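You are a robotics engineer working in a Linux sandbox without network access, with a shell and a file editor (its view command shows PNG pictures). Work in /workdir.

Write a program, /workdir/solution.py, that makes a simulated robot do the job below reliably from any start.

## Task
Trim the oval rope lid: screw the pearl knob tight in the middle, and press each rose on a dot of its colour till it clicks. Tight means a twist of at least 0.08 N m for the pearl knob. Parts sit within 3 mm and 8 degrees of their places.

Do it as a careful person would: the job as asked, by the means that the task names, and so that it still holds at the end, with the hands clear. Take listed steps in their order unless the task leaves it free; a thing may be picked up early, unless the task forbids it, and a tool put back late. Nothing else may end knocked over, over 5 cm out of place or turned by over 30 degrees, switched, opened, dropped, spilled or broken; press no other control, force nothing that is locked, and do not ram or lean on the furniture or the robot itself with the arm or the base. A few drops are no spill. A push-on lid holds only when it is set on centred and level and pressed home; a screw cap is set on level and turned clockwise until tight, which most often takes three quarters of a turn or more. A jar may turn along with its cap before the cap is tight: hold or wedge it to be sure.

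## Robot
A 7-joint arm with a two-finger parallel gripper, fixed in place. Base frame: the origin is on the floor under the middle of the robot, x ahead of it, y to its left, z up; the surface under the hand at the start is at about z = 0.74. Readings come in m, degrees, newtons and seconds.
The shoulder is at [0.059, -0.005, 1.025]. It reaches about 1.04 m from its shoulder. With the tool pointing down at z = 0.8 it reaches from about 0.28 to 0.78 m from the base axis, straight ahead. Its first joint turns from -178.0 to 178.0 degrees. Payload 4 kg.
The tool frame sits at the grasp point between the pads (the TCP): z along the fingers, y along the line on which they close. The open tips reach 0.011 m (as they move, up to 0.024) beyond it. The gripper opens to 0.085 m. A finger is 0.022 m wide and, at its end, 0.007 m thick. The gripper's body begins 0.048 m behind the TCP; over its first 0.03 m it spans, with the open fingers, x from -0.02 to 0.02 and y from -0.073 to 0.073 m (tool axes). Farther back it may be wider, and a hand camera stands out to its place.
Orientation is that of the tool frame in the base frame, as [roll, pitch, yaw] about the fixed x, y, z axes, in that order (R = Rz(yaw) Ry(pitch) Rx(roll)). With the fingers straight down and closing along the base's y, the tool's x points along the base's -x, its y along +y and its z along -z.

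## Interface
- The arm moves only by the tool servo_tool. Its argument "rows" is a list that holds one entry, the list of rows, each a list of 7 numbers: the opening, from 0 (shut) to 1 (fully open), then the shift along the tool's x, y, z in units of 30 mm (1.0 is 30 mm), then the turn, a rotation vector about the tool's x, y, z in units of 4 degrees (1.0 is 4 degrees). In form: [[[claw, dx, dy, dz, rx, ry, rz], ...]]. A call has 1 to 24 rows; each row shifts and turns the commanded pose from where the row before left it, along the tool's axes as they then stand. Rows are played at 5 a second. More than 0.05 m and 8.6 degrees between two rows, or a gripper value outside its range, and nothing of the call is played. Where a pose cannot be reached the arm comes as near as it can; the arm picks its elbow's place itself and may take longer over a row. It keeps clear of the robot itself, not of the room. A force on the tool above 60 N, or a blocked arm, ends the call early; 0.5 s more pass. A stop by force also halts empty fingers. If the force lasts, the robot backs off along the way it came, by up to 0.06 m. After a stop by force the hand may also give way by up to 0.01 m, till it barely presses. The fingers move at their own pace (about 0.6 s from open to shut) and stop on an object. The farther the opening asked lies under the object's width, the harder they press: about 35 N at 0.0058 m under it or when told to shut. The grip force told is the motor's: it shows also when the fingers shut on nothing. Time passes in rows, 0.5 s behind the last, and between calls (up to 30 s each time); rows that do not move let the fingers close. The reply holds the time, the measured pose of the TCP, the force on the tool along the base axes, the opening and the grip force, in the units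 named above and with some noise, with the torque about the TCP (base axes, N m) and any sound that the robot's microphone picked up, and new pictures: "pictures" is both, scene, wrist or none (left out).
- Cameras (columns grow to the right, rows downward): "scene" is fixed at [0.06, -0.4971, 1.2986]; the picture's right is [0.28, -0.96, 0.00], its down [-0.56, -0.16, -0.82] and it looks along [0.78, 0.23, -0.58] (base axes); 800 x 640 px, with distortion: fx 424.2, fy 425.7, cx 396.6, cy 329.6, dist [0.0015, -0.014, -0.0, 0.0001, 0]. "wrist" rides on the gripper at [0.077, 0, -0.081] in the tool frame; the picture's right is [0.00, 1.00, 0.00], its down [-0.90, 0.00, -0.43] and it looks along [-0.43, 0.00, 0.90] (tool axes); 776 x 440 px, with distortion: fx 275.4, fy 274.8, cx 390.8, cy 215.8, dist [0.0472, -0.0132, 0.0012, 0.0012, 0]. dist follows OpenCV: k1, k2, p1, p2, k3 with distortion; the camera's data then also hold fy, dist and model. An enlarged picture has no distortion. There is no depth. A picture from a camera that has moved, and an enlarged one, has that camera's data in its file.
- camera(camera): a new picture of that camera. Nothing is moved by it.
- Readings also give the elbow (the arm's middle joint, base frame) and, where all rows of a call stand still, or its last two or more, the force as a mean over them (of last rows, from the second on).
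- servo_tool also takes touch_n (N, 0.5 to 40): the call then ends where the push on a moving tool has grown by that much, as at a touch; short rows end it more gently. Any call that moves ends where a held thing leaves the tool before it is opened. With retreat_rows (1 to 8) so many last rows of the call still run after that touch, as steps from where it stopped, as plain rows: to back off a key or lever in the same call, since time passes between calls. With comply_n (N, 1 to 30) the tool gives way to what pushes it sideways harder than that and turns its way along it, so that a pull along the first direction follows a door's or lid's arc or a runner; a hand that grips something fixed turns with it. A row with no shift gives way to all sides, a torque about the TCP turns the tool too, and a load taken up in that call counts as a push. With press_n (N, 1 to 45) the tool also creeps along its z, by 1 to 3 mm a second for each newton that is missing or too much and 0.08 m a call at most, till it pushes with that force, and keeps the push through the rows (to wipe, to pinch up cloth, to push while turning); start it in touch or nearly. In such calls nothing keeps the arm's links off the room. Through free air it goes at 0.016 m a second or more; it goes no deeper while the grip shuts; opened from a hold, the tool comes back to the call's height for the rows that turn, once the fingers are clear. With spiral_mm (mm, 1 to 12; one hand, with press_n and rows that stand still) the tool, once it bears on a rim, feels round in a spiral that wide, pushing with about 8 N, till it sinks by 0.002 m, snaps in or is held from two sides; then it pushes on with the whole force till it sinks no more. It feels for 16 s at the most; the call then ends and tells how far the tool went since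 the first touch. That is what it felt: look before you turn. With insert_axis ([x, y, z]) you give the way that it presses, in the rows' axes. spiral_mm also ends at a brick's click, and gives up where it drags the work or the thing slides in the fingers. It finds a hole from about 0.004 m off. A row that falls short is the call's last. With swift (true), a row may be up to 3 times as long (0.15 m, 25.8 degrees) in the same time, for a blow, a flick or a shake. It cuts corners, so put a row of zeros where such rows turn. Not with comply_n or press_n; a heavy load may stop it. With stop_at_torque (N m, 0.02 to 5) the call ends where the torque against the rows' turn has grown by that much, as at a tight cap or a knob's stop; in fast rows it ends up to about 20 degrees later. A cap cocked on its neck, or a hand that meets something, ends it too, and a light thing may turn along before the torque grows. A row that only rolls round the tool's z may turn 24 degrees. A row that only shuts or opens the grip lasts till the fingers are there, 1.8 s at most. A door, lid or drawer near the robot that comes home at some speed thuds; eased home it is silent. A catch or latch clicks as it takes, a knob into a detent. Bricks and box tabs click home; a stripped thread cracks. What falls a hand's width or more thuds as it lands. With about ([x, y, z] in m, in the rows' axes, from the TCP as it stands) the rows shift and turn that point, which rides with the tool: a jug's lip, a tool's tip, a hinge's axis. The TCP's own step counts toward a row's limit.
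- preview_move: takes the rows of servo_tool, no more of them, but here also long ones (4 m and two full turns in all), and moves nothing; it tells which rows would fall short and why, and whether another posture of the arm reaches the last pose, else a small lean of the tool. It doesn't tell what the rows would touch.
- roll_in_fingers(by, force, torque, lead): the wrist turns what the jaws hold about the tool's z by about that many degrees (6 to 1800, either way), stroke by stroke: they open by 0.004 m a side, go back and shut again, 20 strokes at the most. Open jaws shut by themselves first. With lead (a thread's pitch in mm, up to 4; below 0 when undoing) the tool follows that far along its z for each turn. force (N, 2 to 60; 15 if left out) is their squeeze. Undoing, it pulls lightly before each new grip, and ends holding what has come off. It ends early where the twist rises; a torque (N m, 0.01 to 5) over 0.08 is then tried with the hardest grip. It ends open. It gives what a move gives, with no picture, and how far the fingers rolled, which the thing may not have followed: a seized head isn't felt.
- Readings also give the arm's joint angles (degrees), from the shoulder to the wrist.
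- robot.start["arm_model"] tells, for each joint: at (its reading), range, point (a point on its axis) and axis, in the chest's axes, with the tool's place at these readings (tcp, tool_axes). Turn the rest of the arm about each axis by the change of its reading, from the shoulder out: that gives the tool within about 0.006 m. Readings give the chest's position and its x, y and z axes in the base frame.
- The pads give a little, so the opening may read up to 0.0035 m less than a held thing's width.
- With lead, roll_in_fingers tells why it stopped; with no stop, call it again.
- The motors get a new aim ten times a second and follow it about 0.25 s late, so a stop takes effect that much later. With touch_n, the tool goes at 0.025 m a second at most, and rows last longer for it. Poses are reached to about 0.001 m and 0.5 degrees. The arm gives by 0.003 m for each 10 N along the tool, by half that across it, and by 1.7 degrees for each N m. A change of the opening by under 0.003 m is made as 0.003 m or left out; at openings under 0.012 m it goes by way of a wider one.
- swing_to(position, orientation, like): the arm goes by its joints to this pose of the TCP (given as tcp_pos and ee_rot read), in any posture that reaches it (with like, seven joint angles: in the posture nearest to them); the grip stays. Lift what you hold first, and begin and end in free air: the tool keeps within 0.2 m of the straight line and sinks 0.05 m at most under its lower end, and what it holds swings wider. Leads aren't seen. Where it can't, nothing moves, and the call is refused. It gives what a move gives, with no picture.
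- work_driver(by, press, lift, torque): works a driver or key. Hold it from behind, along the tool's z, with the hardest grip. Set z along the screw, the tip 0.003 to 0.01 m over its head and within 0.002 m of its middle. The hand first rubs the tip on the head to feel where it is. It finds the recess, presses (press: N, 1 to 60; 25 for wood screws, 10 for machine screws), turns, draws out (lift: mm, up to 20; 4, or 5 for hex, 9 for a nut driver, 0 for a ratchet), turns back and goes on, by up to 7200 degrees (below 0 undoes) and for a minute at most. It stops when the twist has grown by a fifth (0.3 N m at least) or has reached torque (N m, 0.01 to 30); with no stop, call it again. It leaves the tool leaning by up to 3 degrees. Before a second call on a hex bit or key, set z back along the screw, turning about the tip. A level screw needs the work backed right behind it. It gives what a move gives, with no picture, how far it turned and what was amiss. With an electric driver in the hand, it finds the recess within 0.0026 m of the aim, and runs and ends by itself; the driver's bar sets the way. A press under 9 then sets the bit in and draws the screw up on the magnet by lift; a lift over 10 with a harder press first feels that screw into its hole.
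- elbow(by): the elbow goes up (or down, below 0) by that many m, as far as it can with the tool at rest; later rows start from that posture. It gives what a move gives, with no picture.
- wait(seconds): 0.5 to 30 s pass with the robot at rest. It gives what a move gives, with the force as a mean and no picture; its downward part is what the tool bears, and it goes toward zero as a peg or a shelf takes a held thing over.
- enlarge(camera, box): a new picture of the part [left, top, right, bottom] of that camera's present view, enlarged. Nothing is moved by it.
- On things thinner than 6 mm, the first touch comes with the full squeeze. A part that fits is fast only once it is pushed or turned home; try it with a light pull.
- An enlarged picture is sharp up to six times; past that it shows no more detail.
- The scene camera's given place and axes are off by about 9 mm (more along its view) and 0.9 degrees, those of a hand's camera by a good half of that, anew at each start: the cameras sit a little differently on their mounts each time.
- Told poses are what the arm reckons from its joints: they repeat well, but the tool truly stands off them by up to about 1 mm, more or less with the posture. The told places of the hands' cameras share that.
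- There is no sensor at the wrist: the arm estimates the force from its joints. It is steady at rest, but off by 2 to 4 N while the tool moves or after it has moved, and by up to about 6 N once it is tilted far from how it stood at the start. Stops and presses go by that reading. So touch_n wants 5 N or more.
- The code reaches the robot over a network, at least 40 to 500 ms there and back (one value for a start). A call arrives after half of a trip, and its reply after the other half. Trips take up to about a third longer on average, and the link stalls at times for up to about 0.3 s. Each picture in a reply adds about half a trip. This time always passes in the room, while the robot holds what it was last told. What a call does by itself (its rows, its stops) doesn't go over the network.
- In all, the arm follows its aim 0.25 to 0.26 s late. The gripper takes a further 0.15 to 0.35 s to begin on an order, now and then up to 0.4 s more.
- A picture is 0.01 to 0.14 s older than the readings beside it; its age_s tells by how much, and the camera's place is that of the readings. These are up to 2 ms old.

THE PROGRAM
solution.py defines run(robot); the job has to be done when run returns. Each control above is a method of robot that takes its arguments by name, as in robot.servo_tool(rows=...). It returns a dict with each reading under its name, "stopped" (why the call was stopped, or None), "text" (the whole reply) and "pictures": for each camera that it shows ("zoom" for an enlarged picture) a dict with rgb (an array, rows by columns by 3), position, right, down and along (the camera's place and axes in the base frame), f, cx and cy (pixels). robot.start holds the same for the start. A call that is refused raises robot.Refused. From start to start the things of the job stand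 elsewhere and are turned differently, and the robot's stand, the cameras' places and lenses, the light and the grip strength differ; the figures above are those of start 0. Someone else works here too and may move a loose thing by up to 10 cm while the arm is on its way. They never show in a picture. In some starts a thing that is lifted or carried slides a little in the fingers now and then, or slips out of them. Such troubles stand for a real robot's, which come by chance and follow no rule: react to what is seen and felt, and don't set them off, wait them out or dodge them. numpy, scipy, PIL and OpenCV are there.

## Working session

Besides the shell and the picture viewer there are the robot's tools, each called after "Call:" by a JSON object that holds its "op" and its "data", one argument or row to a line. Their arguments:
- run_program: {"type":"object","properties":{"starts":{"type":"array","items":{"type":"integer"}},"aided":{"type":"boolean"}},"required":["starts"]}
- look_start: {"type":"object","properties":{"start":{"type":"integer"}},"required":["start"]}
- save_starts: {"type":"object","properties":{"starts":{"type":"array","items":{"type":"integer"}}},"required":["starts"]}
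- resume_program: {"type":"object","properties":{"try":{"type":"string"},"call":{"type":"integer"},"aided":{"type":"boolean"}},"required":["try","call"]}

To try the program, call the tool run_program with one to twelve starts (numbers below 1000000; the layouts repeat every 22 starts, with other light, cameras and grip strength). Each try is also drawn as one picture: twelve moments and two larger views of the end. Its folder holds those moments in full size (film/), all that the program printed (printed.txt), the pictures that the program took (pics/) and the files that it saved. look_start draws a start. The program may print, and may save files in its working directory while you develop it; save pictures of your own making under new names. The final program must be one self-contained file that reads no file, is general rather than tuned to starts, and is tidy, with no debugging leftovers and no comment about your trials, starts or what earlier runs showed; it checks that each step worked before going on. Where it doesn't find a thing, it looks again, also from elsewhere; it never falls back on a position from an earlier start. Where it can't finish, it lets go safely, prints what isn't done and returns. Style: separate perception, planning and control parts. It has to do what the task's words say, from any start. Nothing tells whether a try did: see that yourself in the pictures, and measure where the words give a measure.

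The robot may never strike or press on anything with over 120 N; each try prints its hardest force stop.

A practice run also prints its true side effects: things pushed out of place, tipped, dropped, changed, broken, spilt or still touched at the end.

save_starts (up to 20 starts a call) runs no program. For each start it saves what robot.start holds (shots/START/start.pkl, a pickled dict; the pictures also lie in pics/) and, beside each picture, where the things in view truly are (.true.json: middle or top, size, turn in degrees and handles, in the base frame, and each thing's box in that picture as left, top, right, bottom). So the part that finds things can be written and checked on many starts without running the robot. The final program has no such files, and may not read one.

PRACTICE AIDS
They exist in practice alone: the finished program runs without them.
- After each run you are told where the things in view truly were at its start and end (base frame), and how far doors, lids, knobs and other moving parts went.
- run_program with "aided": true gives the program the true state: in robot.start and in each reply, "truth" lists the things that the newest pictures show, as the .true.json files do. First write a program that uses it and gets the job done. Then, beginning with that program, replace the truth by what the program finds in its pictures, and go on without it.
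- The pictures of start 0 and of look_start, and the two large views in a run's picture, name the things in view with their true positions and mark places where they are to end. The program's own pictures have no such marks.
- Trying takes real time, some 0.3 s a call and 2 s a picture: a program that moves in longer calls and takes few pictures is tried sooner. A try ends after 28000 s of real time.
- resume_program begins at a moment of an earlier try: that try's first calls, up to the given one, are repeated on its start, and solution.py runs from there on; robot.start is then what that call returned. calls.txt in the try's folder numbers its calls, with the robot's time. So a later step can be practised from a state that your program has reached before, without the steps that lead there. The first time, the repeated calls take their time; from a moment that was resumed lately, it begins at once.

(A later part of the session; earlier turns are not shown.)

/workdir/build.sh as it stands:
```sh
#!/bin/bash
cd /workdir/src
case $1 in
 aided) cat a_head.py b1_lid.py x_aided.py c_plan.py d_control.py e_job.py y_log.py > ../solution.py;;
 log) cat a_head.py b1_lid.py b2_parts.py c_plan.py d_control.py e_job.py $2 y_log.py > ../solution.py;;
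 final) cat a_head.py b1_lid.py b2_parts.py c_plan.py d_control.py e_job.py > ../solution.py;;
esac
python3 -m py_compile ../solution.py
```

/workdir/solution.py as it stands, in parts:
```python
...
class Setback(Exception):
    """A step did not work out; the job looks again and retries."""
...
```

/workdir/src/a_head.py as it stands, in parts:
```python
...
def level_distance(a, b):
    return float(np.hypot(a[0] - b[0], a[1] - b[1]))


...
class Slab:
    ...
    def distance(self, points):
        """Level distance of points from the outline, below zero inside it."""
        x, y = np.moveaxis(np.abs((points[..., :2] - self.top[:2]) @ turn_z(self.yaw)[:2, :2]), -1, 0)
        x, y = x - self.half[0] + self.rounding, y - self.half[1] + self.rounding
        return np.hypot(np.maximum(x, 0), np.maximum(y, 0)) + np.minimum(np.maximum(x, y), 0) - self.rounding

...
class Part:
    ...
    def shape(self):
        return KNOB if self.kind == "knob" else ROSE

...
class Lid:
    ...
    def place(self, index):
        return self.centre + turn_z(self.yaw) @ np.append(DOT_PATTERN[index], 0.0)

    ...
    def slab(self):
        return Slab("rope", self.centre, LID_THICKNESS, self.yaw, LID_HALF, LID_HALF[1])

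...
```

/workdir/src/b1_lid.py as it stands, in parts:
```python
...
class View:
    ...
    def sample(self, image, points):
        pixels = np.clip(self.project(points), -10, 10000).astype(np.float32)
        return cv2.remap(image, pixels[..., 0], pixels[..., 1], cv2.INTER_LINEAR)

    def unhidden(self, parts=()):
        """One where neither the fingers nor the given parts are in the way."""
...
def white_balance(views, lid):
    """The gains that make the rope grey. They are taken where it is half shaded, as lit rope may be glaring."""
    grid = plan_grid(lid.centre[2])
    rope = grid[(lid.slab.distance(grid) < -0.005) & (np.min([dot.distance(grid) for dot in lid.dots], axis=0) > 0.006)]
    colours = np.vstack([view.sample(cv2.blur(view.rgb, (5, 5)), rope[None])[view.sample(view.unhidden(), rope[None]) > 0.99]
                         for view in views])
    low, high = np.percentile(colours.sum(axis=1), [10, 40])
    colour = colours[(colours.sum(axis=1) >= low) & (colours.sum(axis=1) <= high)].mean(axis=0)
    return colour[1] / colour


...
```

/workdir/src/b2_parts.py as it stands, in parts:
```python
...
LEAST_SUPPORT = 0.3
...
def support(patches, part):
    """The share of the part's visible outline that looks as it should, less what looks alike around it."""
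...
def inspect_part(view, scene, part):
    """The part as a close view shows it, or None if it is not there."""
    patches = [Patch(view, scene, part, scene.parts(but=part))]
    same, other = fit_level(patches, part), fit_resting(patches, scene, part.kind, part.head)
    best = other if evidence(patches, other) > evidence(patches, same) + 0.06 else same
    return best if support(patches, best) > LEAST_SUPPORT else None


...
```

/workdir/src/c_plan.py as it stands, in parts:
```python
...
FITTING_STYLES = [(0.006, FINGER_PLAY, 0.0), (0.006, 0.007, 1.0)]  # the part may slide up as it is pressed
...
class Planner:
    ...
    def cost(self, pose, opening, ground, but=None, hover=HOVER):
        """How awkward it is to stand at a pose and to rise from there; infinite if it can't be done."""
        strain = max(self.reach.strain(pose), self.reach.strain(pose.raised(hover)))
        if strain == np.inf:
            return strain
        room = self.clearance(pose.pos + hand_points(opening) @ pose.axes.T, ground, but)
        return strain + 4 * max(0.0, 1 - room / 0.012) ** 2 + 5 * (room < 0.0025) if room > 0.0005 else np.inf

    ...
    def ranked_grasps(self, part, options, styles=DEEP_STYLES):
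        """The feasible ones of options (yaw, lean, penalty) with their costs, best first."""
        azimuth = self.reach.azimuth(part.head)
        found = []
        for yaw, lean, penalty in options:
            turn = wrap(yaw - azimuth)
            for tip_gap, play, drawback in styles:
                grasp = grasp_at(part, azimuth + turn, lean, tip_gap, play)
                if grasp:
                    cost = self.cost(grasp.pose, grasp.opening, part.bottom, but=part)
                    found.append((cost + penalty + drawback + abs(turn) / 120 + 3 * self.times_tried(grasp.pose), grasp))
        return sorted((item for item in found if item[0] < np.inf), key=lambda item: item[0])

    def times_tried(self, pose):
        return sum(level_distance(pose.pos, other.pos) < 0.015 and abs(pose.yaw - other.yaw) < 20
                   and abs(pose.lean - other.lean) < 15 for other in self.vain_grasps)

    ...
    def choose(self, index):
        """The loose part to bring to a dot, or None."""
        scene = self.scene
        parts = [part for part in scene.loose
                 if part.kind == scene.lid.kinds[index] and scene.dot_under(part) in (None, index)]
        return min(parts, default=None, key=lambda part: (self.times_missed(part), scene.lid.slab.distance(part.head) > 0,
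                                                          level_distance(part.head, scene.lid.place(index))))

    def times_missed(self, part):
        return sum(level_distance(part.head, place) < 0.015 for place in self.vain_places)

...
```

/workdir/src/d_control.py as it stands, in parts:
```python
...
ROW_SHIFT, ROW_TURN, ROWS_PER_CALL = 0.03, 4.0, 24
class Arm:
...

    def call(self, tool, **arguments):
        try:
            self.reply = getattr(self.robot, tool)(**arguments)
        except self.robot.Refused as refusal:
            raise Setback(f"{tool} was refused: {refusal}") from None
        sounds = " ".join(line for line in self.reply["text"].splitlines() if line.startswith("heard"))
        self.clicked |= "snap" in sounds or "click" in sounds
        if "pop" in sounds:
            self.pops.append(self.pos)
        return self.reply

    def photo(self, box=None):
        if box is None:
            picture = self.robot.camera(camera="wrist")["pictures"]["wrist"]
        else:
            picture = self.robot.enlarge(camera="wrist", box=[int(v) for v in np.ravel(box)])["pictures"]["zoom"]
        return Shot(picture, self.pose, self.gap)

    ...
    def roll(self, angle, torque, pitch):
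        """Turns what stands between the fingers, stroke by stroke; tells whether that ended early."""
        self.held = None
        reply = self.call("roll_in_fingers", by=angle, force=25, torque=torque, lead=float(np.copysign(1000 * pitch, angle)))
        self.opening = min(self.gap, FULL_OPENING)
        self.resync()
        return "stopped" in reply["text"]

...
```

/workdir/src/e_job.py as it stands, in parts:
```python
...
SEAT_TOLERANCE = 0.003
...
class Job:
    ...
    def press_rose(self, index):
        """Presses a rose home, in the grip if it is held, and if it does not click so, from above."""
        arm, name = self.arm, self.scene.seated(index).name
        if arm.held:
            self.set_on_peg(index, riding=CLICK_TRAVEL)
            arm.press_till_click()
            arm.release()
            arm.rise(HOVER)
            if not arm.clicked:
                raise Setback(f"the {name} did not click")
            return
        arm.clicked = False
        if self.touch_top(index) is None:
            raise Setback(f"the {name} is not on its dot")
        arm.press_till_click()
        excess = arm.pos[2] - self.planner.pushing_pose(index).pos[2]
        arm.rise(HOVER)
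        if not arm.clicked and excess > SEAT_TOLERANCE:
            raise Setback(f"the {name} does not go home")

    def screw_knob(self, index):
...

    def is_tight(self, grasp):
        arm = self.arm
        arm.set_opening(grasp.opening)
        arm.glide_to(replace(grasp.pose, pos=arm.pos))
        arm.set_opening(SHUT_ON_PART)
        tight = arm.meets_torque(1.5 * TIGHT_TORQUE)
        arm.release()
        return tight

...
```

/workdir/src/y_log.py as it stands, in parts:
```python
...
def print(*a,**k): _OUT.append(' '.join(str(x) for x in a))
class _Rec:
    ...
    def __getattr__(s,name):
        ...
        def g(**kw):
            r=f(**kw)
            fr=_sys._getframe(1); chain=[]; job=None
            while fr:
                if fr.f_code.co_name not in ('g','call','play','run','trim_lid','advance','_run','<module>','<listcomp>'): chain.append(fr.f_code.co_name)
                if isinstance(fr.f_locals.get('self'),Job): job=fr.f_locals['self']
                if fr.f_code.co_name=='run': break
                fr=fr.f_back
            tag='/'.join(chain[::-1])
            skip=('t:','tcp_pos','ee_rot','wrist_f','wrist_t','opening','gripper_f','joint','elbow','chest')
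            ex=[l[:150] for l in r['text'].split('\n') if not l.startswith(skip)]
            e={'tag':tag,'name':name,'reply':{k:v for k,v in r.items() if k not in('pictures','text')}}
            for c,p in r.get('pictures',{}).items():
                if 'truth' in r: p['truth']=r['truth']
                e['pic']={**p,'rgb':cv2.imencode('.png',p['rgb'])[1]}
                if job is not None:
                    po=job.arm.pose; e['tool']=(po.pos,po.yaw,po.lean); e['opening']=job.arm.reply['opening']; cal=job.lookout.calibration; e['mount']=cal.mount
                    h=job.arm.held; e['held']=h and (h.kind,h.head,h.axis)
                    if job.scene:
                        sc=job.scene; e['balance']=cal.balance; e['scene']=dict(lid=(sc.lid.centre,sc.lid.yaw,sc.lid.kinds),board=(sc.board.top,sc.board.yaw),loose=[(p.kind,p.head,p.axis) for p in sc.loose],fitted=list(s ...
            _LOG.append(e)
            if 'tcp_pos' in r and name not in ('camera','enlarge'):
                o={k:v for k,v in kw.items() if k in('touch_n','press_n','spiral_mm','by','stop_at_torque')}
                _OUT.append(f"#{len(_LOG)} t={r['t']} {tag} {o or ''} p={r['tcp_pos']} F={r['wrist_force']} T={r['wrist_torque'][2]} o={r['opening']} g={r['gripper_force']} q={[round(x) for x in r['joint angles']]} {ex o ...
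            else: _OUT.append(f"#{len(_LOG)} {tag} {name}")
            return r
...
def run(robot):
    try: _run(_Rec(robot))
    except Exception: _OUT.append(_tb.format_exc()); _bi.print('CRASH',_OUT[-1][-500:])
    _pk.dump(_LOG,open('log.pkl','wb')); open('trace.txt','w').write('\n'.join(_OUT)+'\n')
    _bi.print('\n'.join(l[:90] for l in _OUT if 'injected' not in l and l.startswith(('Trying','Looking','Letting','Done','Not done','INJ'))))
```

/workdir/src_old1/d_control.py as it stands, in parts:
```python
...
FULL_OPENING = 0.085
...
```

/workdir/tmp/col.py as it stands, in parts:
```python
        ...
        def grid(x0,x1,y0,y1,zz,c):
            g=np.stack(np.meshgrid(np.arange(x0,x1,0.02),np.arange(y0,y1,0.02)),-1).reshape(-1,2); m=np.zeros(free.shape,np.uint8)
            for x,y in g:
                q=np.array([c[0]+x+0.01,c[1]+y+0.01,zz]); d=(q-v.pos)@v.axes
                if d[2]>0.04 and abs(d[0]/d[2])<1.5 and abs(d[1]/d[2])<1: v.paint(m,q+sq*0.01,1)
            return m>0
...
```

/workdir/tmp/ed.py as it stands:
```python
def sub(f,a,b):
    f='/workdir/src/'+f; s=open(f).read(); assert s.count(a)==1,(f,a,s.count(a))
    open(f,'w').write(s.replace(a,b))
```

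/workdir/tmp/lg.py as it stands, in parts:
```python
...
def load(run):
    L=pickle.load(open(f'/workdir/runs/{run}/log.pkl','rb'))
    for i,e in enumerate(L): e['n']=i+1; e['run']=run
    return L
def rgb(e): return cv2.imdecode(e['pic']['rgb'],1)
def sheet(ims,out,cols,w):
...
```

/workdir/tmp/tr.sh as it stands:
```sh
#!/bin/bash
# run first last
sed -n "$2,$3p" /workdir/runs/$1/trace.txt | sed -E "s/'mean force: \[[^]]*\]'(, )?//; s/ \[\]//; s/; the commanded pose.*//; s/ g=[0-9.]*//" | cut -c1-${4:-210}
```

```bash
cd /workdir && n=$(grep -n "INJ cock" runs/023_start93/trace.txt | cut -d: -f1); tmp/tr.sh 023_start93 $n $((n+32)) 330 | sed -E "s/ q=\[[^]]*\]//; s#screw_knob/##; s#_adv/##; s#_sop2/##" | cut -c1-260; n=$(wc -l < runs/023_start93/trace.txt); grep "touch_top\|press_till" runs/023_start93/trace.txt | tail -12 | sed -E "s/ q=\[[^]]*\]//" | cut -c1-170
```

```text
INJ cock 22.200030528604476
#53 t=110.7 glide_to/follow  p=[0.6781, -0.1515, 0.8086] F=[1.4, -0.7, -0.4] T=0.13 o=0.0296 
   >fitting_pose [0.6979, 0.1111, 0.8024] yaw10 lean0
#54 t=114.3 set_on_peg/travel/follow  p=[0.6976, 0.1115, 0.8206] F=[0.2, -0.1, 0.5] T=0.17 o=0.0296 
#55 t=115.5 set_on_peg/follow  p=[0.6972, 0.1115, 0.8167] F=[-0.1, -0.7, 0.6] T=0.18 o=0.0296 
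#56 t=118.1 set_on_peg/feel_to {'touch_n': 6.0} p=[0.6978, 0.1115, 0.8067] F=[-0.4, 0.1, 1.5] T=0.18 o=0.0296 ["stopped in row 9: the force on the tool changed by as much as was asked
#57 t=120.1 set_on_peg/press {'press_n': 6} p=[0.6981, 0.1116, 0.8067] F=[-1.3, 0.0, 5.3] T=0.17 o=0.0296
#58 t=184.0 roll {'by': 900} p=[0.6908, 0.1101, 0.8052] F=[0.0, -1.0, -0.7] T=0.05 o=0.0433 ['fingers rolled: 900.0', 'strokes: 6']
#59 t=233.8 roll {'by': 900} p=[0.6913, 0.1103, 0.8074] F=[0.8, 0.5, 0.2] T=0.1 o=0.0422 ['fingers rolled: 361.0', 'strokes: 5', 'stopped: the twist at the wrist rose to the torque asked for']
#60 t=235.3 is_tight/set_opening  p=[0.6913, 0.1103, 0.8074] F=[0.8, 0.5, 0.2] T=0.09 o=0.046
#61 t=236.5 is_tight/glide_to/follow  p=[0.6914, 0.1103, 0.8074] F=[1.5, 0.0, 0.1] T=0.08 o=0.046 
#62 t=238.0 is_tight/set_opening  p=[0.6914, 0.1102, 0.8077] F=[1.3, -1.3, 0.6] T=0.1 o=0.0296
#63 t=239.2 is_tight/meets_torque {'stop_at_torque': 0.30000000000000004} p=[0.6915, 0.1102, 0.8077] F=[0.4, 0.1, 0.5] T=0.11 o=0.0296 ['stopped in row 3: the torque grew by the amount asked
#64 t=240.6 is_tight/release/set_opening  p=[0.6915, 0.1102, 0.8076] F=[0.0, 0.7, 0.4] T=0.15 o=0.0452
   >is_tight True
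#65 t=242.2 rise  p=[0.6918, 0.11, 0.8478] F=[-0.2, 0.4, 0.0] T=0.15 o=0.0452 
#66 t=243.5 touch_top/travel/follow  p=[0.6938, 0.1101, 0.8679] F=[1.1, -1.1, -0.3] T=0.13 o=0.0452 
#67 t=245.2 touch_top/set_opening  p=[0.6939, 0.1101, 0.8677] F=[1.1, -1.0, -0.4] T=0.13 o=0.0
#68 t=246.4 touch_top/follow  p=[0.6943, 0.1102, 0.8459] F=[-1.1, -0.1, -0.2] T=0.06 o=0.0 
#69 t=249.2 touch_top/feel_to {'touch_n': 6.0} p=[0.6941, 0.1104, 0.8335] F=[0.4, 0.2, 1.9] T=0.17 o=0.0 ["stopped in row 10: the force on the tool changed by as much as was asked
   >touch_top 0.5
#70 t=251.0 rise  p=[0.6939, 0.1101, 0.8737] F=[0.7, 1.0, -1.1] T=0.07 o=0.0 
#71 t=252.2 check_roses/review_lid/rise  p=[0.6938, 0.11, 0.8813] F=[0.5, -0.3, -0.6] T=0.09 o=0.0 
#72 t=254.0 check_roses/review_lid/set_opening  p=[0.6937, 0.11, 0.8812] F=[0.5, -0.3, -0.6] T=0.09 o=0.0851
#73 t=255.3 check_roses/review_lid/view/glide_to/follow  p=[0.6497, 0.1102, 0.8816] F=[0.6, -1.8, -0.1] T=0.24 o=0.0851 
#74 check_roses/review_lid/view/photo camera
#75 check_roses/review_lid/lid_view/enlarged/photo enlarge
   >align_lid 6/6 d=[-0.1 -0.1  0. ] -1.5
   >fitting_pose [0.7705, 0.1072, 0.8024] yaw9 lean12
   >handling [0.7114, -0.0331, 0.7861] yaw0 lean12 w0.030 play0.016 -> None
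#76 t=258.1 line_up/set_opening  p=[0.6499, 0.1098, 0.8814] F=[0.9, -1.5, 0.0] T=0.21 o=0.0464
#77 t=260.4 line_up/travel/follow  p=[0.7112, -0.0334, 0.8261] F=[1.0, -1.4, 0.0] T=0.16 o=0.0464 
#78 line_up/inspect/view/photo camera
#90 t=282.8 _adv/_pr2/press_rose/press_till_click/press {'press_n': 1} p=[0.7698, 0.1077, 0.8033] F=[4.6, 1.8, 1.8] T=0.12 o=0.0308 g=41.2 ['mean force: [4.27, 1.44, 6.15
#109 t=315.2 _adv/_pr2/press_rose/touch_top/travel/follow  p=[0.7749, 0.1081, 0.8585] F=[-0.4, -0.1, 0.5] T=0.2 o=0.0851 g=0.0 
#110 t=316.9 _adv/_pr2/press_rose/touch_top/set_opening  p=[0.7748, 0.1079, 0.8586] F=[-0.4, -0.1, 0.3] T=0.21 o=0.0 g=32.6 ['mean force: [-0.44, -0.08, 0.32]']
#111 t=318.1 _adv/_pr2/press_rose/touch_top/follow  p=[0.7751, 0.1079, 0.8356] F=[2.0, 0.0, 0.4] T=0.18 o=0.0 g=33.3 
#112 t=321.0 _adv/_pr2/press_rose/touch_top/feel_to {'touch_n': 6.0} p=[0.7755, 0.1079, 0.8239] F=[1.4, -1.1, 2.7] T=0.23 o=0.0 g=31.5 ["stopped in row 10: the force on t
   >touch_top 0.9
#113 t=322.9 _adv/_pr2/press_rose/press_till_click/press {'press_n': 15} p=[0.7757, 0.1079, 0.8238] F=[-2.4, -1.7, 14.4] T=0.23 o=0.0 g=31.2 ['mean force: [-2.16, -1.64, 
#114 t=324.9 _adv/_pr2/press_rose/press_till_click/press {'press_n': 25} p=[0.776, 0.108, 0.8237] F=[-1.6, -1.4, 22.6] T=0.18 o=0.0 g=31.2 ['mean force: [-2.56, -1.63, 21
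#115 t=326.9 _adv/_pr2/press_rose/press_till_click/press {'press_n': 35} p=[0.7762, 0.1077, 0.8235] F=[-1.6, -1.3, 32.6] T=0.23 o=0.0 g=30.7 ['mean force: [-2.26, -1.42, 
#116 t=329.4 _adv/_pr2/press_rose/press_till_click/press {'press_n': 45} p=[0.7767, 0.108, 0.8239] F=[-0.4, -0.8, 3.3] T=0.2 o=0.0 g=32.6 ['mean force: [-1.42, -0.65, 41.
#117 t=331.4 _adv/_pr2/press_rose/press_till_click/press {'press_n': 45} p=[0.777, 0.1083, 0.8235] F=[-7.5, -1.1, 39.6] T=0.17 o=0.0 g=30.8 ['mean force: [-7.41, -1.58, 2
#118 t=333.3 _adv/_pr2/press_rose/press_till_click/press {'press_n': 1} p=[0.7719, 0.1074, 0.8233] F=[1.3, 1.0, 3.3] T=0.18 o=0.0 g=30.7 ['mean force: [3.6, 1.11, 11.96]'
```

```bash
cd /workdir/tmp && python3 - <<'E'
from ed import sub
sub('d_control.py','''    def call(self, tool, **arguments):
        try:
            self.reply = getattr(self.robot, tool)(**arguments)
        except self.robot.Refused as refusal:
            raise Setback(f"{tool} was refused: {refusal}") from None
        sounds''','''    def request(self, tool, **arguments):
        try:
            return getattr(self.robot, tool)(**arguments)
        except self.robot.Refused as refusal:
            raise Setback(f"{tool} was refused: {refusal}") from None

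    def call(self, tool, **arguments):
        """A request that moves the arm; its readings and sounds are kept."""
        self.reply = self.request(tool, **arguments)
        sounds''')
sub('d_control.py','''self.robot.camera(camera="wrist")''','''self.request("camera", camera="wrist")''')
sub('d_control.py','''self.robot.enlarge(camera="wrist", box=[int(v) for v in np.ravel(box)])''','''self.request("enlarge", camera="wrist", box=np.ravel(box).tolist())''')
sub('y_log.py',"('g','call','play',","('g','call','request','play',")
E
cd .. && ./build.sh final && awk 'length>120{print FILENAME": "FNR": "length": "$0}' src/[a-e]*.py; python3 - <<'E'
import ast,re,collections
s=open('/workdir/solution.py').read(); t=ast.parse(s)
names=[n.name for n in ast.walk(t) if isinstance(n,(ast.FunctionDef,ast.ClassDef))]+[n.id for st in t.body if isinstance(st,ast.Assign) for tg in st.targets for n in ast.walk(tg) if isinstance(n,ast.Name)]+[n.attr for n in ast.walk(t) if isinstance(n,ast.Attribute) and isinstance(n.ctx,ast.Store)]+[a.asname or a.name for n in t.body if isinstance(n,(ast.Import,ast.ImportFrom)) for a in n.names]
print([n for n in set(names) if len(re.findall(r'\b'+n+r'\b',s))<2])
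for f in ast.walk(t):
    if isinstance(f,ast.FunctionDef):
        loads={n.id for n in ast.walk(f) if isinstance(n,ast.Name) and isinstance(n.ctx,ast.Load)}
        st={n.id for n in ast.walk(f) if isinstance(n,ast.Name) and isinstance(n.ctx,ast.Store)}|{a.arg for a in f.args.args}
        u=st-loads-{'_','self'}
        if u: print(f.name,u)
print(len(s.splitlines()))
E
grep -n -B3 "^# =====" solution.py | grep -A2 -v "=====\|^--\|-$" | head -40
```

```text
src/b1_lid.py: 94: 125:     colours = np.vstack([view.sample(cv2.blur(view.rgb, (5, 5)), rope[None])[view.sample(view.unhidden(), rope[None]) > 0.99]
src/b2_parts.py: 187: 121:         if share > LEAST_SUPPORT and all(np.linalg.norm(part.middle - other.middle) > 0.022 for other in parts + seated):
src/c_plan.py: 173: 121:                     found.append((cost + penalty + drawback + abs(turn) / 120 + 3 * self.times_tried(grasp.pose), grasp))
src/c_plan.py: 183: 121:         return self.ranked_grasps(part, [(yaw, *lean) for yaw in range(-180, 180, 10) for lean in leans], FITTING_STYLES)
src/c_plan.py: 209: 122:         return min(parts, default=None, key=lambda part: (self.times_missed(part), scene.lid.slab.distance(part.head) > 0,
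src/d_control.py: 78: 122:         return [self.opening / FULL_OPENING, *(float(v) / ROW_SHIFT for v in shift), *(float(v) / ROW_TURN for v in turn)]
src/d_control.py: 153: 125:         reply = self.call("roll_in_fingers", by=angle, force=25, torque=torque, lead=float(np.copysign(1000 * pitch, angle)))
src/e_job.py: 228: 125:         """Brings the shut finger tips down on a dot's part; how high it stands over its seat, or None if it is not there."""
[]
1601
12-from scipy.optimize import least_squares, minimize
13-from scipy.spatial.transform import Rotation
14-
15:# ======================================================================================
16-# Model of the job
17:# ======================================================================================
--
299-        self.loose = [part for part in self.loose if part is not old] + ([new] if new else [])
300-
301-
--
303-# Perception: the camera
304:# ======================================================================================
--
399-    return colour[1] / colour
400-
401-
--
403-# Perception: the lid and the board
404:# ======================================================================================
--
532-    return mount, replace(lid, kinds=name_dots([np.median(values, axis=0) for values in contrasts]))
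533-
534-
--
536-# Perception: the parts
537:# ======================================================================================
--
739-    return level_distance(seen.head, part.head) < 0.012 and support(patches, seen) > LEAST_SUPPORT / 2
740-
741-
--
743-# Planning
744:# ======================================================================================
--
1050-        return way + (glide(self.reach, last, goal) if level > goal.pos[2] else [])
1051-
1052-
--
1054-# Control
```

```bash
cd /workdir/tmp && python3 - <<'E'
from ed import sub
sub('b1_lid.py','''    colours = np.vstack([view.sample(cv2.blur(view.rgb, (5, 5)), rope[None])[view.sample(view.unhidden(), rope[None]) > 0.99]
                         for view in views])
''','''    colours = np.vstack([view.sample(cv2.blur(view.rgb, (5, 5)), rope)[view.sample(view.unhidden(), rope) > 0.99]
                         for view in views])
''')
sub('b1_lid.py','''    rope = grid[(lid.slab.distance(grid) < -0.005) & (np.min([dot.distance(grid) for dot in lid.dots], axis=0) > 0.006)]
''','''    between_dots = np.min([dot.distance(grid) for dot in lid.dots], axis=0) > 0.006
    rope = grid[(lid.slab.distance(grid) < -0.005) & between_dots][None]
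''')
sub('b2_parts.py','''        if share > LEAST_SUPPORT and all(np.linalg.norm(part.middle - other.middle) > 0.022 for other in parts + seated):
''','''        apart = all(np.linalg.norm(part.middle - other.middle) > 0.022 for other in parts + seated)
        if apart and share > LEAST_SUPPORT:
''')
sub('c_plan.py','''                    cost = self.cost(grasp.pose, grasp.opening, part.bottom, but=part)
                    found.append((cost + penalty + drawback + abs(turn) / 120 + 3 * self.times_tried(grasp.pose), grasp))
''','''                    cost = self.cost(grasp.pose, grasp.opening, part.bottom, but=part) + penalty + drawback
                    found.append((cost + abs(turn) / 120 + 3 * self.times_tried(grasp.pose), grasp))
''')
sub('c_plan.py','''        return self.ranked_grasps(part, [(yaw, *lean) for yaw in range(-180, 180, 10) for lean in leans], FITTING_STYLES)
''','''        options = [(yaw, *lean) for yaw in range(-180, 180, 10) for lean in leans]
        return self.ranked_grasps(part, options, FITTING_STYLES)
''')
sub('c_plan.py','''        return min(parts, default=None, key=lambda part: (self.times_missed(part), scene.lid.slab.distance(part.head) > 0,
                                                          level_distance(part.head, scene.lid.place(index))))
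''','''
        def rank(part):
            off_lid = scene.lid.slab.distance(part.head) > 0
            return self.times_missed(part), off_lid, level_distance(part.head, scene.lid.place(index))

        return min(parts, default=None, key=rank)
''')
sub('c_plan.py','''        """The loose part to bring to a dot, or None."""''','''        """The loose part to bring to a dot, or None. One that lies on the lid goes first, as it is in the way."""''')
sub('d_control.py','''        return [self.opening / FULL_OPENING, *(float(v) / ROW_SHIFT for v in shift), *(float(v) / ROW_TURN for v in turn)]
''','''        return np.r_[self.opening / FULL_OPENING, np.divide(shift, ROW_SHIFT), np.divide(turn, ROW_TURN)].tolist()
''')
sub('d_control.py','''        """Turns what stands between the fingers, stroke by stroke; tells whether that ended early."""
        self.held = None
        reply = self.call("roll_in_fingers", by=angle, force=25, torque=torque, lead=float(np.copysign(1000 * pitch, angle)))
''','''        """Screws what stands between the fingers down, stroke by stroke; tells whether that ended early."""
        self.held = None
        reply = self.call("roll_in_fingers", by=angle, force=25, torque=torque, lead=1000 * pitch)
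''')
sub('e_job.py','''        """Brings the shut finger tips down on a dot's part; how high it stands over its seat, or None if it is not there."""
''','''        """Brings the shut finger tips down on a dot's part; how high it stands over its seat, or None if absent."""
''')
sub('e_job.py','''        if not arm.clicked and excess > SEAT_TOLERANCE:
            raise Setback(f"the {name} does not go home")
''','''        if not arm.clicked:
            if excess > SEAT_TOLERANCE:
                raise Setback(f"the {name} does not go home")
            print(f"The {name} gave no click under the full push, but it is down on the lid.")
''')
sub('e_job.py','''    def is_tight(self, grasp):
''','''    def is_tight(self, grasp):
        """Tries the knob with the whole hand."""
''')
sub('y_log.py',"('Trying',","('The','Trying',")
E
cd .. && ./build.sh log && awk 'length>120{print FILENAME": "FNR": "length": "$0}' src/[a-e]*.py
```

```text
(no output)
```

Call:
{"op": "run_program", "data": {
  "starts": [1100,1123,1146,1169,1192,1215,1238,1261,1284,1307,1330,1353],
  "aided": true
}}

```text
start 1100: the program ran to its end; ended at 515 s after 211 calls; force stops 0; side effects: none; picture: runs/024_start1100/film.png
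truly, at the start (base frame, m): press rose middle [0.738, -0.008, 0.768], turned 37.0 degrees; press rose middle [0.72, -0.265, 0.768], turned -55.0 degrees; press rose middle [0.669, 0.108, 0.768], turned -177.0 degrees; press rose middle [0.583, 0.092, 0.768], turned -119.0 degrees; press rose middle [0.628, -0.018, 0.768], turned 167.0 degrees; press rose middle [0.596, -0.314, 0.768], turned 153.0 degrees; pearl knob middle [0.778, -0.359, 0.769], turned 16.0 degrees; purple work board middle [0.69, -0.2, 0.753], turned -90.0 degrees; oval rope lid middle [0.69, -0.14, 0.767], turned 0.0 degrees
truly, at the end (base frame, m): press rose middle [0.771, -0.141, 0.785], turned 27.0 degrees; press rose middle [0.648, -0.184, 0.785], turned -12.0 degrees; press rose middle [0.65, -0.094, 0.785], turned 174.0 degrees; press rose middle [0.607, -0.138, 0.785], turned -113.0 degrees; press rose middle [0.73, -0.096, 0.785], turned -141.0 degrees; press rose middle [0.728, -0.186, 0.785], turned 169.0 degrees; pearl knob middle [0.689, -0.14, 0.79], turned -11.0 degrees; oval rope lid middle [0.689, -0.14, 0.767], turned -1.0 degrees; purple work board middle [0.69, -0.2, 0.753], turned -90.0 degrees; leaflet middle [0.976, -0.188, 0.873], turned -90.0 degrees
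Done: the knob is tight and the six roses are home.

start 1123: the program ran to its end; ended at 497 s after 208 calls; force stops 0; side effects: none; picture: runs/024_start1123/film.png
truly, at the start (base frame, m): press rose middle [0.634, 0.124, 0.768], turned -31.0 degrees; press rose middle [0.8, -0.172, 0.768], turned 45.0 degrees; press rose middle [0.616, 0.301, 0.768], turned 153.0 degrees; press rose middle [0.682, 0.334, 0.768], turned 32.0 degrees; press rose middle [0.773, -0.101, 0.768], turned -101.0 degrees; press rose middle [0.664, -0.366, 0.768], turned -25.0 degrees; pearl knob middle [0.683, -0.21, 0.769], turned -115.0 degrees; purple work board middle [0.69, -0.05, 0.753], turned -90.0 degrees
truly, at the end (base frame, m): press rose middle [0.771, 0.008, 0.785], turned -110.0 degrees; press rose middle [0.648, -0.035, 0.785], turned 53.0 degrees; press rose middle [0.65, 0.055, 0.785], turned 129.0 degrees; press rose middle [0.607, 0.011, 0.785], turned 4.0 degrees; press rose middle [0.73, 0.054, 0.785], turned -87.0 degrees; press rose middle [0.728, -0.036, 0.785], turned -7.0 degrees; pearl knob middle [0.689, 0.01, 0.79], turned -162.0 degrees; oval rope lid middle [0.689, 0.01, 0.767], turned -1.0 degrees; purple work board middle [0.69, -0.05, 0.753], turned -90.0 degrees; leaflet middle [0.973, -0.088, 0.873], turned -92.0 degrees
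Done: the knob is tight and the six roses are home.

start 1146: the program ran to its end; ended at 553 s after 202 calls; force stops 0; side effects: none; picture: runs/024_start1146/film.png
truly, at the start (base frame, m): press rose middle [0.789, 0.042, 0.768], turned -164.0 degrees; press rose middle [0.656, -0.197, 0.768], turned 2.0 degrees; press rose middle [0.67, 0.103, 0.768], turned 144.0 degrees; press rose middle [0.568, 0.028, 0.768], turned 109.0 degrees; press rose middle [0.716, 0.031, 0.768], turned -104.0 degrees; press rose middle [0.671, -0.526, 0.768], turned -99.0 degrees; pearl knob middle [0.682, -0.333, 0.769], turned -45.0 degrees; oval rope lid middle [0.69, -0.09, 0.767], turned 0.0 degrees; purple work board middle [0.69, -0.15, 0.753], turned -90.0 degrees
truly, at the end (base frame, m): press rose middle [0.771, -0.089, 0.785], turned -170.0 degrees; press rose middle [0.65, -0.135, 0.785], turned 90.0 degrees; press rose middle [0.73, -0.134, 0.785], turned 123.0 degrees; press rose middle [0.607, -0.09, 0.785], turned 140.0 degrees; press rose middle [0.729, -0.044, 0.785], turned -158.0 degrees; press rose middle [0.649, -0.045, 0.785], turned -113.0 degrees; pearl knob middle [0.689, -0.089, 0.79], turned -6.0 degrees; oval rope lid middle [0.689, -0.089, 0.767], turned 1.0 degrees; purple work board middle [0.69, -0.15, 0.753], turned -90.0 degrees; leaflet middle [0.973, -0.21, 0.873], turned -89.0 degrees
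Done: the knob is tight and the six roses are home.

start 1169: the program ran to its end; ended at 478 s after 196 calls; force stops 0; side effects: none; picture: runs/024_start1169/film.png
truly, at the start (base frame, m): press rose middle [0.721, 0.02, 0.768], turned -40.0 degrees; press rose middle [0.661, -0.252, 0.768], turned -165.0 degrees; press rose middle [0.585, 0.046, 0.768], turned 26.0 degrees; press rose middle [0.675, 0.206, 0.768], turned 101.0 degrees; press rose middle [0.715, -0.249, 0.768], turned -75.0 degrees; press rose middle [0.751, -0.476, 0.768], turned 6.0 degrees; pearl knob middle [0.704, -0.314, 0.769], turned -77.0 degrees; napkin middle [0.625, 0.412, 0.759], its own corners [[0.63, 0.525, 0.741], [0.667, 0.433, 0.741], [0.585, 0.319, 0.741], [0.54, 0.472, 0.741]], 33% lying open
truly, at the end (base frame, m): press rose middle [0.771, -0.091, 0.785], turned -137.0 degrees; press rose middle [0.648, -0.134, 0.785], turned -147.0 degrees; press rose middle [0.728, -0.135, 0.785], turned 45.0 degrees; press rose middle [0.607, -0.089, 0.785], turned 72.0 degrees; press rose middle [0.73, -0.045, 0.785], turned -49.0 degrees; press rose middle [0.65, -0.044, 0.785], turned -18.0 degrees; pearl knob middle [0.689, -0.09, 0.79], turned 3.0 degrees; oval rope lid middle [0.689, -0.09, 0.767], turned -1.0 degrees; purple work board middle [0.69, -0.15, 0.753], turned -90.0 degrees; leaflet middle [0.972, -0.15, 0.873], turned -88.0 degrees
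Done: the knob is tight and the six roses are home.

start 1192: the program ran to its end; ended at 585 s after 215 calls; force stops 0; side effects: none; picture: runs/024_start1192/film.png
truly, at the start (base frame, m): press rose middle [0.638, 0.213, 0.768], turned -88.0 degrees; press rose middle [0.626, -0.011, 0.768], turned -71.0 degrees; press rose middle [0.61, 0.272, 0.768], turned 155.0 degrees; press rose middle [0.557, 0.361, 0.768], turned 126.0 degrees; press rose middle [0.719, 0.27, 0.768], turned 93.0 degrees; press rose middle [0.717, -0.224, 0.768], turned 59.0 degrees; pearl knob middle [0.771, -0.081, 0.769], turned -72.0 degrees; oval rope lid middle [0.69, 0.11, 0.767], turned 0.0 degrees; purple work board middle [0.69, 0.05, 0.753], turned -90.0 degrees
truly, at the end (base frame, m): press rose middle [0.771, 0.109, 0.785], turned -179.0 degrees; press rose middle [0.648, 0.065, 0.785], turned -124.0 degrees; press rose middle [0.728, 0.064, 0.785], turned 121.0 degrees; press rose middle [0.607, 0.111, 0.785], turned 97.0 degrees; press rose middle [0.73, 0.154, 0.785], turned 87.0 degrees; press rose middle [0.65, 0.155, 0.785], turned 85.0 degrees; pearl knob middle [0.689, 0.11, 0.79], turned 5.0 degrees; oval rope lid middle [0.689, 0.11, 0.767], turned -1.0 degrees; purple work board middle [0.69, 0.05, 0.753], turned -90.0 degrees; leaflet middle [0.967, -0.035, 0.873], turned -90.0 degrees
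Trying again: the pearl knob is not where it was
Done: the knob is tight and the six roses are home.

start 1215: the program ran to its end; ended at 663 s after 237 calls; force stops 0; side effects: none; picture: runs/024_start1215/film.png
truly, at the start (base frame, m): press rose middle [0.712, -0.033, 0.768], turned -32.0 degrees; press rose middle [0.831, -0.073, 0.768], turned -18.0 degrees; press rose middle [0.658, 0.398, 0.768], turned 25.0 degrees; press rose middle [0.575, 0.24, 0.768], turned 112.0 degrees; press rose middle [0.636, 0.222, 0.768], turned 42.0 degrees; press rose middle [0.596, -0.08, 0.768], turned -128.0 degrees; pearl knob middle [0.78, -0.111, 0.769], turned 103.0 degrees; oval rope lid middle [0.69, 0.11, 0.767], turned 0.0 degrees; purple work board middle [0.69, 0.05, 0.753], turned -90.0 degrees
truly, at the end (base frame, m): press rose middle [0.771, 0.111, 0.785], turned -21.0 degrees; press rose middle [0.65, 0.064, 0.785], turned -12.0 degrees; press rose middle [0.648, 0.154, 0.785], turned -72.0 degrees; press rose middle [0.607, 0.108, 0.785], turned 92.0 degrees; press rose middle [0.728, 0.155, 0.785], turned -25.0 degrees; press rose middle [0.73, 0.065, 0.785], turned -151.0 degrees; pearl knob middle [0.689, 0.11, 0.79], turned -151.0 degrees; oval rope lid middle [0.689, 0.11, 0.767], turned 1.0 degrees; purple work board middle [0.69, 0.05, 0.753], turned -90.0 degrees; leaflet middle [0.973, 0.029, 0.873], turned -92.0 degrees
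Trying again: the yellow rose is not between the fingers
Done: the knob is tight and the six roses are home.

start 1238: the program ran to its end; ended at 530 s after 227 calls; force stops 0; side effects: none; picture: runs/024_start1238/film.png
truly, at the start (base frame, m): press rose middle [0.679, -0.039, 0.768], turned -18.0 degrees; press rose middle [0.756, -0.126, 0.768], turned 171.0 degrees; press rose middle [0.579, 0.317, 0.768], turned 110.0 degrees; press rose middle [0.618, 0.442, 0.768], turned -106.0 degrees; press rose middle [0.648, 0.283, 0.768], turned -132.0 degrees; press rose middle [0.766, -0.242, 0.768], turned 25.0 degrees; pearl knob middle [0.733, -0.014, 0.769], turned 10.0 degrees
truly, at the end (base frame, m): press rose middle [0.771, 0.108, 0.785], turned -9.0 degrees; press rose middle [0.648, 0.065, 0.785], turned 178.0 degrees; press rose middle [0.728, 0.064, 0.785], turned 76.0 degrees; press rose middle [0.607, 0.111, 0.785], turned -134.0 degrees; press rose middle [0.73, 0.154, 0.785], turned -148.0 degrees; press rose middle [0.65, 0.155, 0.785], turned 50.0 degrees; pearl knob middle [0.689, 0.109, 0.79], turned 84.0 degrees; oval rope lid middle [0.689, 0.109, 0.767], turned -1.0 degrees; purple work board middle [0.69, 0.05, 0.753], turned -90.0 degrees; leaflet middle [0.975, 0.117, 0.873], turned -92.0 degrees
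Trying again: no way to take the pearl knob where it is
Done: the knob is tight and the six roses are home.

start 1261: the program ran to its end; ended at 486 s after 207 calls; force stops 0; side effects: none; picture: runs/024_start1261/film.png
truly, at the start (base frame, m): press rose middle [0.77, 0.098, 0.768], turned -166.0 degrees; press rose middle [0.709, -0.159, 0.768], turned 90.0 degrees; press rose middle [0.632, 0.282, 0.768], turned 176.0 degrees; press rose middle [0.552, 0.09, 0.768], turned 28.0 degrees; press rose middle [0.704, 0.126, 0.768], turned 21.0 degrees; press rose middle [0.665, -0.43, 0.768], turned 87.0 degrees; pearl knob middle [0.619, -0.256, 0.769], turned 100.0 degrees; napkin middle [0.625, 0.463, 0.759], its own corners [[0.63, 0.576, 0.741], [0.667, 0.484, 0.741], [0.585, 0.369, 0.741], [0.54, 0.522, 0.741]], 33% lying open
truly, at the end (base frame, m): press rose middle [0.771, -0.042, 0.785], turned -180.0 degrees; press rose middle [0.648, -0.084, 0.785], turned 152.0 degrees; press rose middle [0.65, 0.006, 0.785], turned 147.0 degrees; press rose middle [0.607, -0.038, 0.785], turned -35.0 degrees; press rose middle [0.73, 0.004, 0.785], turned 22.0 degrees; press rose middle [0.728, -0.086, 0.785], turned 120.0 degrees; pearl knob middle [0.689, -0.04, 0.79], turned 173.0 degrees; oval rope lid middle [0.689, -0.04, 0.767], turned -1.0 degrees; purple work board middle [0.69, -0.1, 0.753], turned -90.0 degrees; leaflet middle [0.968, -0.115, 0.873], turned -91.0 degrees
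Done: the knob is tight and the six roses are home.

start 1284: the program ran to its end; ended at 587 s after 229 calls; force stops 0; side effects: none; picture: runs/024_start1284/film.png
truly, at the start (base frame, m): press rose middle [0.672, -0.201, 0.768], turned 28.0 degrees; press rose middle [0.77, -0.294, 0.768], turned -16.0 degrees; press rose middle [0.69, 0.17, 0.768], turned 73.0 degrees; press rose middle [0.597, 0.223, 0.768], turned 82.0 degrees; press rose middle [0.617, 0.062, 0.768], turned -109.0 degrees; press rose middle [0.812, -0.452, 0.768], turned 122.0 degrees; pearl knob middle [0.66, -0.28, 0.769], turned 60.0 degrees; oval rope lid middle [0.69, -0.09, 0.767], turned 0.0 degrees; purple work board middle [0.69, -0.15, 0.753], turned -90.0 degrees
truly, at the end (base frame, m): press rose middle [0.771, -0.091, 0.785], turned 112.0 degrees; press rose middle [0.649, -0.134, 0.785], turned -8.0 degrees; press rose middle [0.728, -0.135, 0.785], turned 42.0 degrees; press rose middle [0.607, -0.089, 0.785], turned 54.0 degrees; press rose middle [0.73, -0.045, 0.785], turned -112.0 degrees; press rose middle [0.65, -0.044, 0.785], turned 120.0 degrees; pearl knob middle [0.689, -0.09, 0.79], turned -19.0 degrees; oval rope lid middle [0.689, -0.09, 0.767], turned -1.0 degrees; purple work board middle [0.69, -0.15, 0.753], turned -90.0 degrees; leaflet middle [0.965, -0.151, 0.873], turned -90.0 degrees
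Done: the knob is tight and the six roses are home.

start 1307: the program ran to its end; ended at 501 s after 202 calls; force stops 0; side effects: none; picture: runs/024_start1307/film.png
truly, at the start (base frame, m): press rose middle [0.676, 0.133, 0.768], turned -112.0 degrees; press rose middle [0.754, -0.18, 0.768], turned -92.0 degrees; press rose middle [0.56, 0.158, 0.768], turned 99.0 degrees; press rose middle [0.651, 0.286, 0.768], turned -14.0 degrees; press rose middle [0.629, -0.192, 0.768], turned 14.0 degrees; press rose middle [0.732, -0.435, 0.768], turned 163.0 degrees; pearl knob middle [0.686, -0.241, 0.769], turned -13.0 degrees; oval rope lid middle [0.69, -0.04, 0.767], turned 0.0 degrees; purple work board middle [0.69, -0.1, 0.753], turned -90.0 degrees
truly, at the end (base frame, m): press rose middle [0.771, -0.039, 0.785], turned -125.0 degrees; press rose middle [0.729, 0.006, 0.785], turned -80.0 degrees; press rose middle [0.73, -0.084, 0.785], turned 115.0 degrees; press rose middle [0.607, -0.041, 0.785], turned -46.0 degrees; press rose middle [0.65, -0.085, 0.785], turned 28.0 degrees; press rose middle [0.649, 0.005, 0.785], turned 144.0 degrees; pearl knob middle [0.689, -0.04, 0.79], turned 2.0 degrees; oval rope lid middle [0.689, -0.04, 0.767], turned 1.0 degrees; purple work board middle [0.69, -0.1, 0.753], turned -90.0 degrees; leaflet middle [0.97, -0.083, 0.873], turned -90.0 degrees
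Done: the knob is tight and the six roses are home.

start 1330: the program ran to its end; ended at 608 s after 228 calls; force stops 0; side effects: none; picture: runs/024_start1330/film.png
truly, at the start (base frame, m): press rose middle [0.727, 0.021, 0.768], turned -131.0 degrees; press rose middle [0.652, -0.425, 0.768], turned 114.0 degrees; press rose middle [0.548, -0.006, 0.768], turned -157.0 degrees; press rose middle [0.729, 0.139, 0.768], turned 154.0 degrees; press rose middle [0.629, -0.001, 0.768], turned -85.0 degrees; press rose middle [0.597, -0.368, 0.768], turned 104.0 degrees; pearl knob middle [0.809, -0.362, 0.769], turned 52.0 degrees
truly, at the end (base frame, m): press rose middle [0.771, -0.138, 0.785], turned -142.0 degrees; press rose middle [0.65, -0.185, 0.785], turned 147.0 degrees; press rose middle [0.648, -0.095, 0.785], turned 154.0 degrees; press rose middle [0.607, -0.141, 0.785], turned 131.0 degrees; press rose middle [0.728, -0.094, 0.785], turned -73.0 degrees; press rose middle [0.73, -0.184, 0.785], turned 120.0 degrees; pearl knob middle [0.689, -0.14, 0.79], turned -84.0 degrees; oval rope lid middle [0.689, -0.14, 0.767], turned 1.0 degrees; purple work board middle [0.69, -0.2, 0.753], turned -90.0 degrees; leaflet middle [0.973, -0.188, 0.873], turned -90.0 degrees
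Trying again: the pearl knob is not where it was
Done: the knob is tight and the six roses are home.

start 1353: the program ran to its end; ended at 549 s after 227 calls; force stops 0; side effects: none; picture: runs/024_start1353/film.png
truly, at the start (base frame, m): press rose middle [0.722, -0.249, 0.768], turned 32.0 degrees; press rose middle [0.763, -0.322, 0.768], turned 63.0 degrees; press rose middle [0.721, 0.18, 0.768], turned -173.0 degrees; press rose middle [0.705, 0.054, 0.768], turned -173.0 degrees; press rose middle [0.765, 0.02, 0.768], turned -2.0 degrees; press rose middle [0.685, -0.529, 0.768], turned 76.0 degrees; pearl knob middle [0.649, -0.396, 0.769], turned -78.0 degrees; purple work board middle [0.69, -0.2, 0.753], turned -90.0 degrees; oval rope lid middle [0.69, -0.14, 0.767], turned 0.0 degrees
truly, at the end (base frame, m): press rose middle [0.771, -0.141, 0.785], turned 119.0 degrees; press rose middle [0.649, -0.184, 0.785], turned 76.0 degrees; press rose middle [0.65, -0.094, 0.785], turned 169.0 degrees; press rose middle [0.607, -0.139, 0.785], turned 163.0 degrees; press rose middle [0.73, -0.095, 0.785], turned 1.0 degrees; press rose middle [0.729, -0.185, 0.785], turned 91.0 degrees; pearl knob middle [0.689, -0.14, 0.79], turned -17.0 degrees; oval rope lid middle [0.689, -0.14, 0.767], turned -1.0 degrees; purple work board middle [0.69, -0.2, 0.753], turned -90.0 degrees; leaflet middle [0.974, -0.13, 0.873], turned -91.0 degrees
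Trying again: the red rose is not where it was
Done: the knob is tight and the six roses are home.
```

```bash
cd /workdir && grep -n "Trying\|find_parts .\+\|inspect_part\|handling" runs/024_start1238/trace.txt | sed -n 1,12p | cut -c1-400; python3 - <<'E'
import sys,glob; sys.path.insert(0,'/workdir/tmp')
from lg import *
ims=[]
for r in sorted(glob.glob('/workdir/runs/024_*')):
    L=load(r.split('/')[-1]); Z=[e for e in L if 'pic' in e and e['name']=='enlarge']
    def crop(e):
        im=rgb(e); h,w=im.shape[:2]; return im[:,max(0,w//2-h*2//5):w//2+h*2//5]
    ims+=[(crop(Z[0]),r[-4:]),(crop(Z[-1]),'')]
sheet(ims,'/workdir/tmp/m.png',8,170)
E
```

```text
23:   >find_parts pink upright [0.6499, 0.283, 0.7778] h0 t0; pink upright [0.7584, -0.1267, 0.7778] h0 t0; knob tipped [0.7351, -0.0179, 0.7708] h-78 t88; red upright [0.6194, 0.443, 0.7778] h0 t0; red upright [0.6813, -0.0388, 0.7778] h0 t0; yellow upright [0.58, 0.3176, 0.7778] h0 t0; yellow upright [0.7686, -0.2421, 0.7778] h0 t0
24:   >handling [0.7338, -0.0115, 0.7847] yaw-78 lean30 w0.030 play0.016 -> [0.6222, -0.1036, 0.7847] yaw-101 lean30
29:   >inspect_part knob tipped [0.7368, 0.0312, 0.7708] h-54 t88 from knob tipped [0.7351, -0.0179, 0.7708] h-78 t88
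30:Trying again: no way to take the pearl knob where it is
45:   >find_parts knob tipped [0.8152, -0.0291, 0.7708] h10 t88; pink upright [0.6497, 0.2831, 0.7778] h0 t0; pink upright [0.7582, -0.1265, 0.7778] h0 t0; red upright [0.6194, 0.4434, 0.7778] h0 t0; red upright [0.6813, -0.0386, 0.7778] h0 t0; yellow upright [0.5798, 0.3178, 0.7778] h0 t0; yellow upright [0.7689, -0.2416, 0.7778] h0 t0
46:   >handling [0.8119, -0.0297, 0.7844] yaw10 lean15 w0.030 play0.016 -> [0.6608, -0.2134, 0.7844] yaw86 lean15
51:   >inspect_part knob tipped [0.8143, -0.0301, 0.7708] h11 t88 from knob tipped [0.8152, -0.0291, 0.7708] h10 t88
52:   >handling [0.811, -0.0308, 0.7844] yaw11 lean15 w0.030 play0.016 -> [0.6608, -0.2134, 0.7844] yaw86 lean15
61:   >handling [0.6615, -0.2026, 0.7847] yaw86 lean-30 w0.030 play0.016 -> [0.6566, -0.223, 0.7848] yaw71 lean58
65:   >inspect_part knob tipped [0.6608, -0.2108, 0.7708] h86 t88 from knob tipped [0.661, -0.2091, 0.7708] h86 t88
66:   >handling [0.6612, -0.2043, 0.7847] yaw86 lean-30 w0.030 play0.016 -> [0.6566, -0.223, 0.7848] yaw71 lean58
76:   >handling [0.6609, -0.2099, 0.7853] yaw-20 lean0 w0.030 play0.016 -> None
```

View /workdir/tmp/m.png

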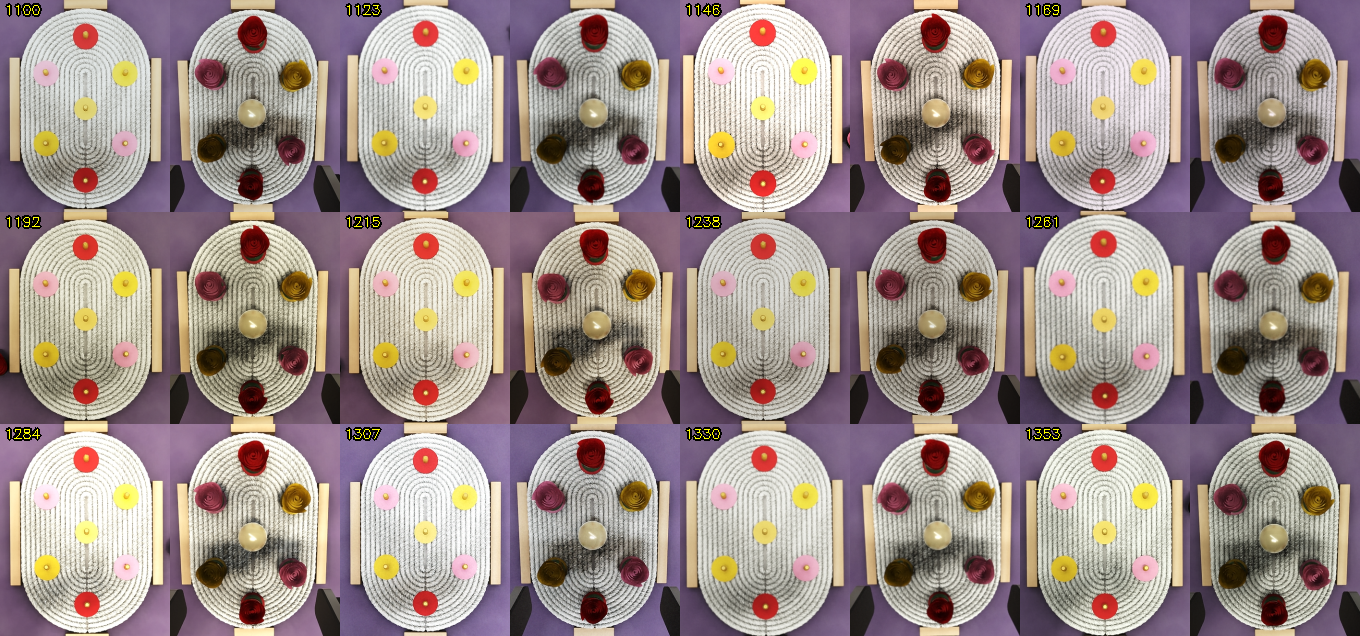

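```bash
cd /workdir/tmp && python3 - <<'E'
from ed import sub
sub('b2_parts.py','''    return best if support(patches, best) > LEAST_SUPPORT else None
''','''    return best if level_distance(best.middle, part.middle) < 0.025 and support(patches, best) > LEAST_SUPPORT else None
''')
E
cd .. && sed -i 's/^SEED=1/SEED=2/' src/w_inject.py && ./build.sh log w_inject.py; awk 'length>120{print FILENAME": "FNR": "length}' src/[a-e]*.py
```

```text
(no output)
```

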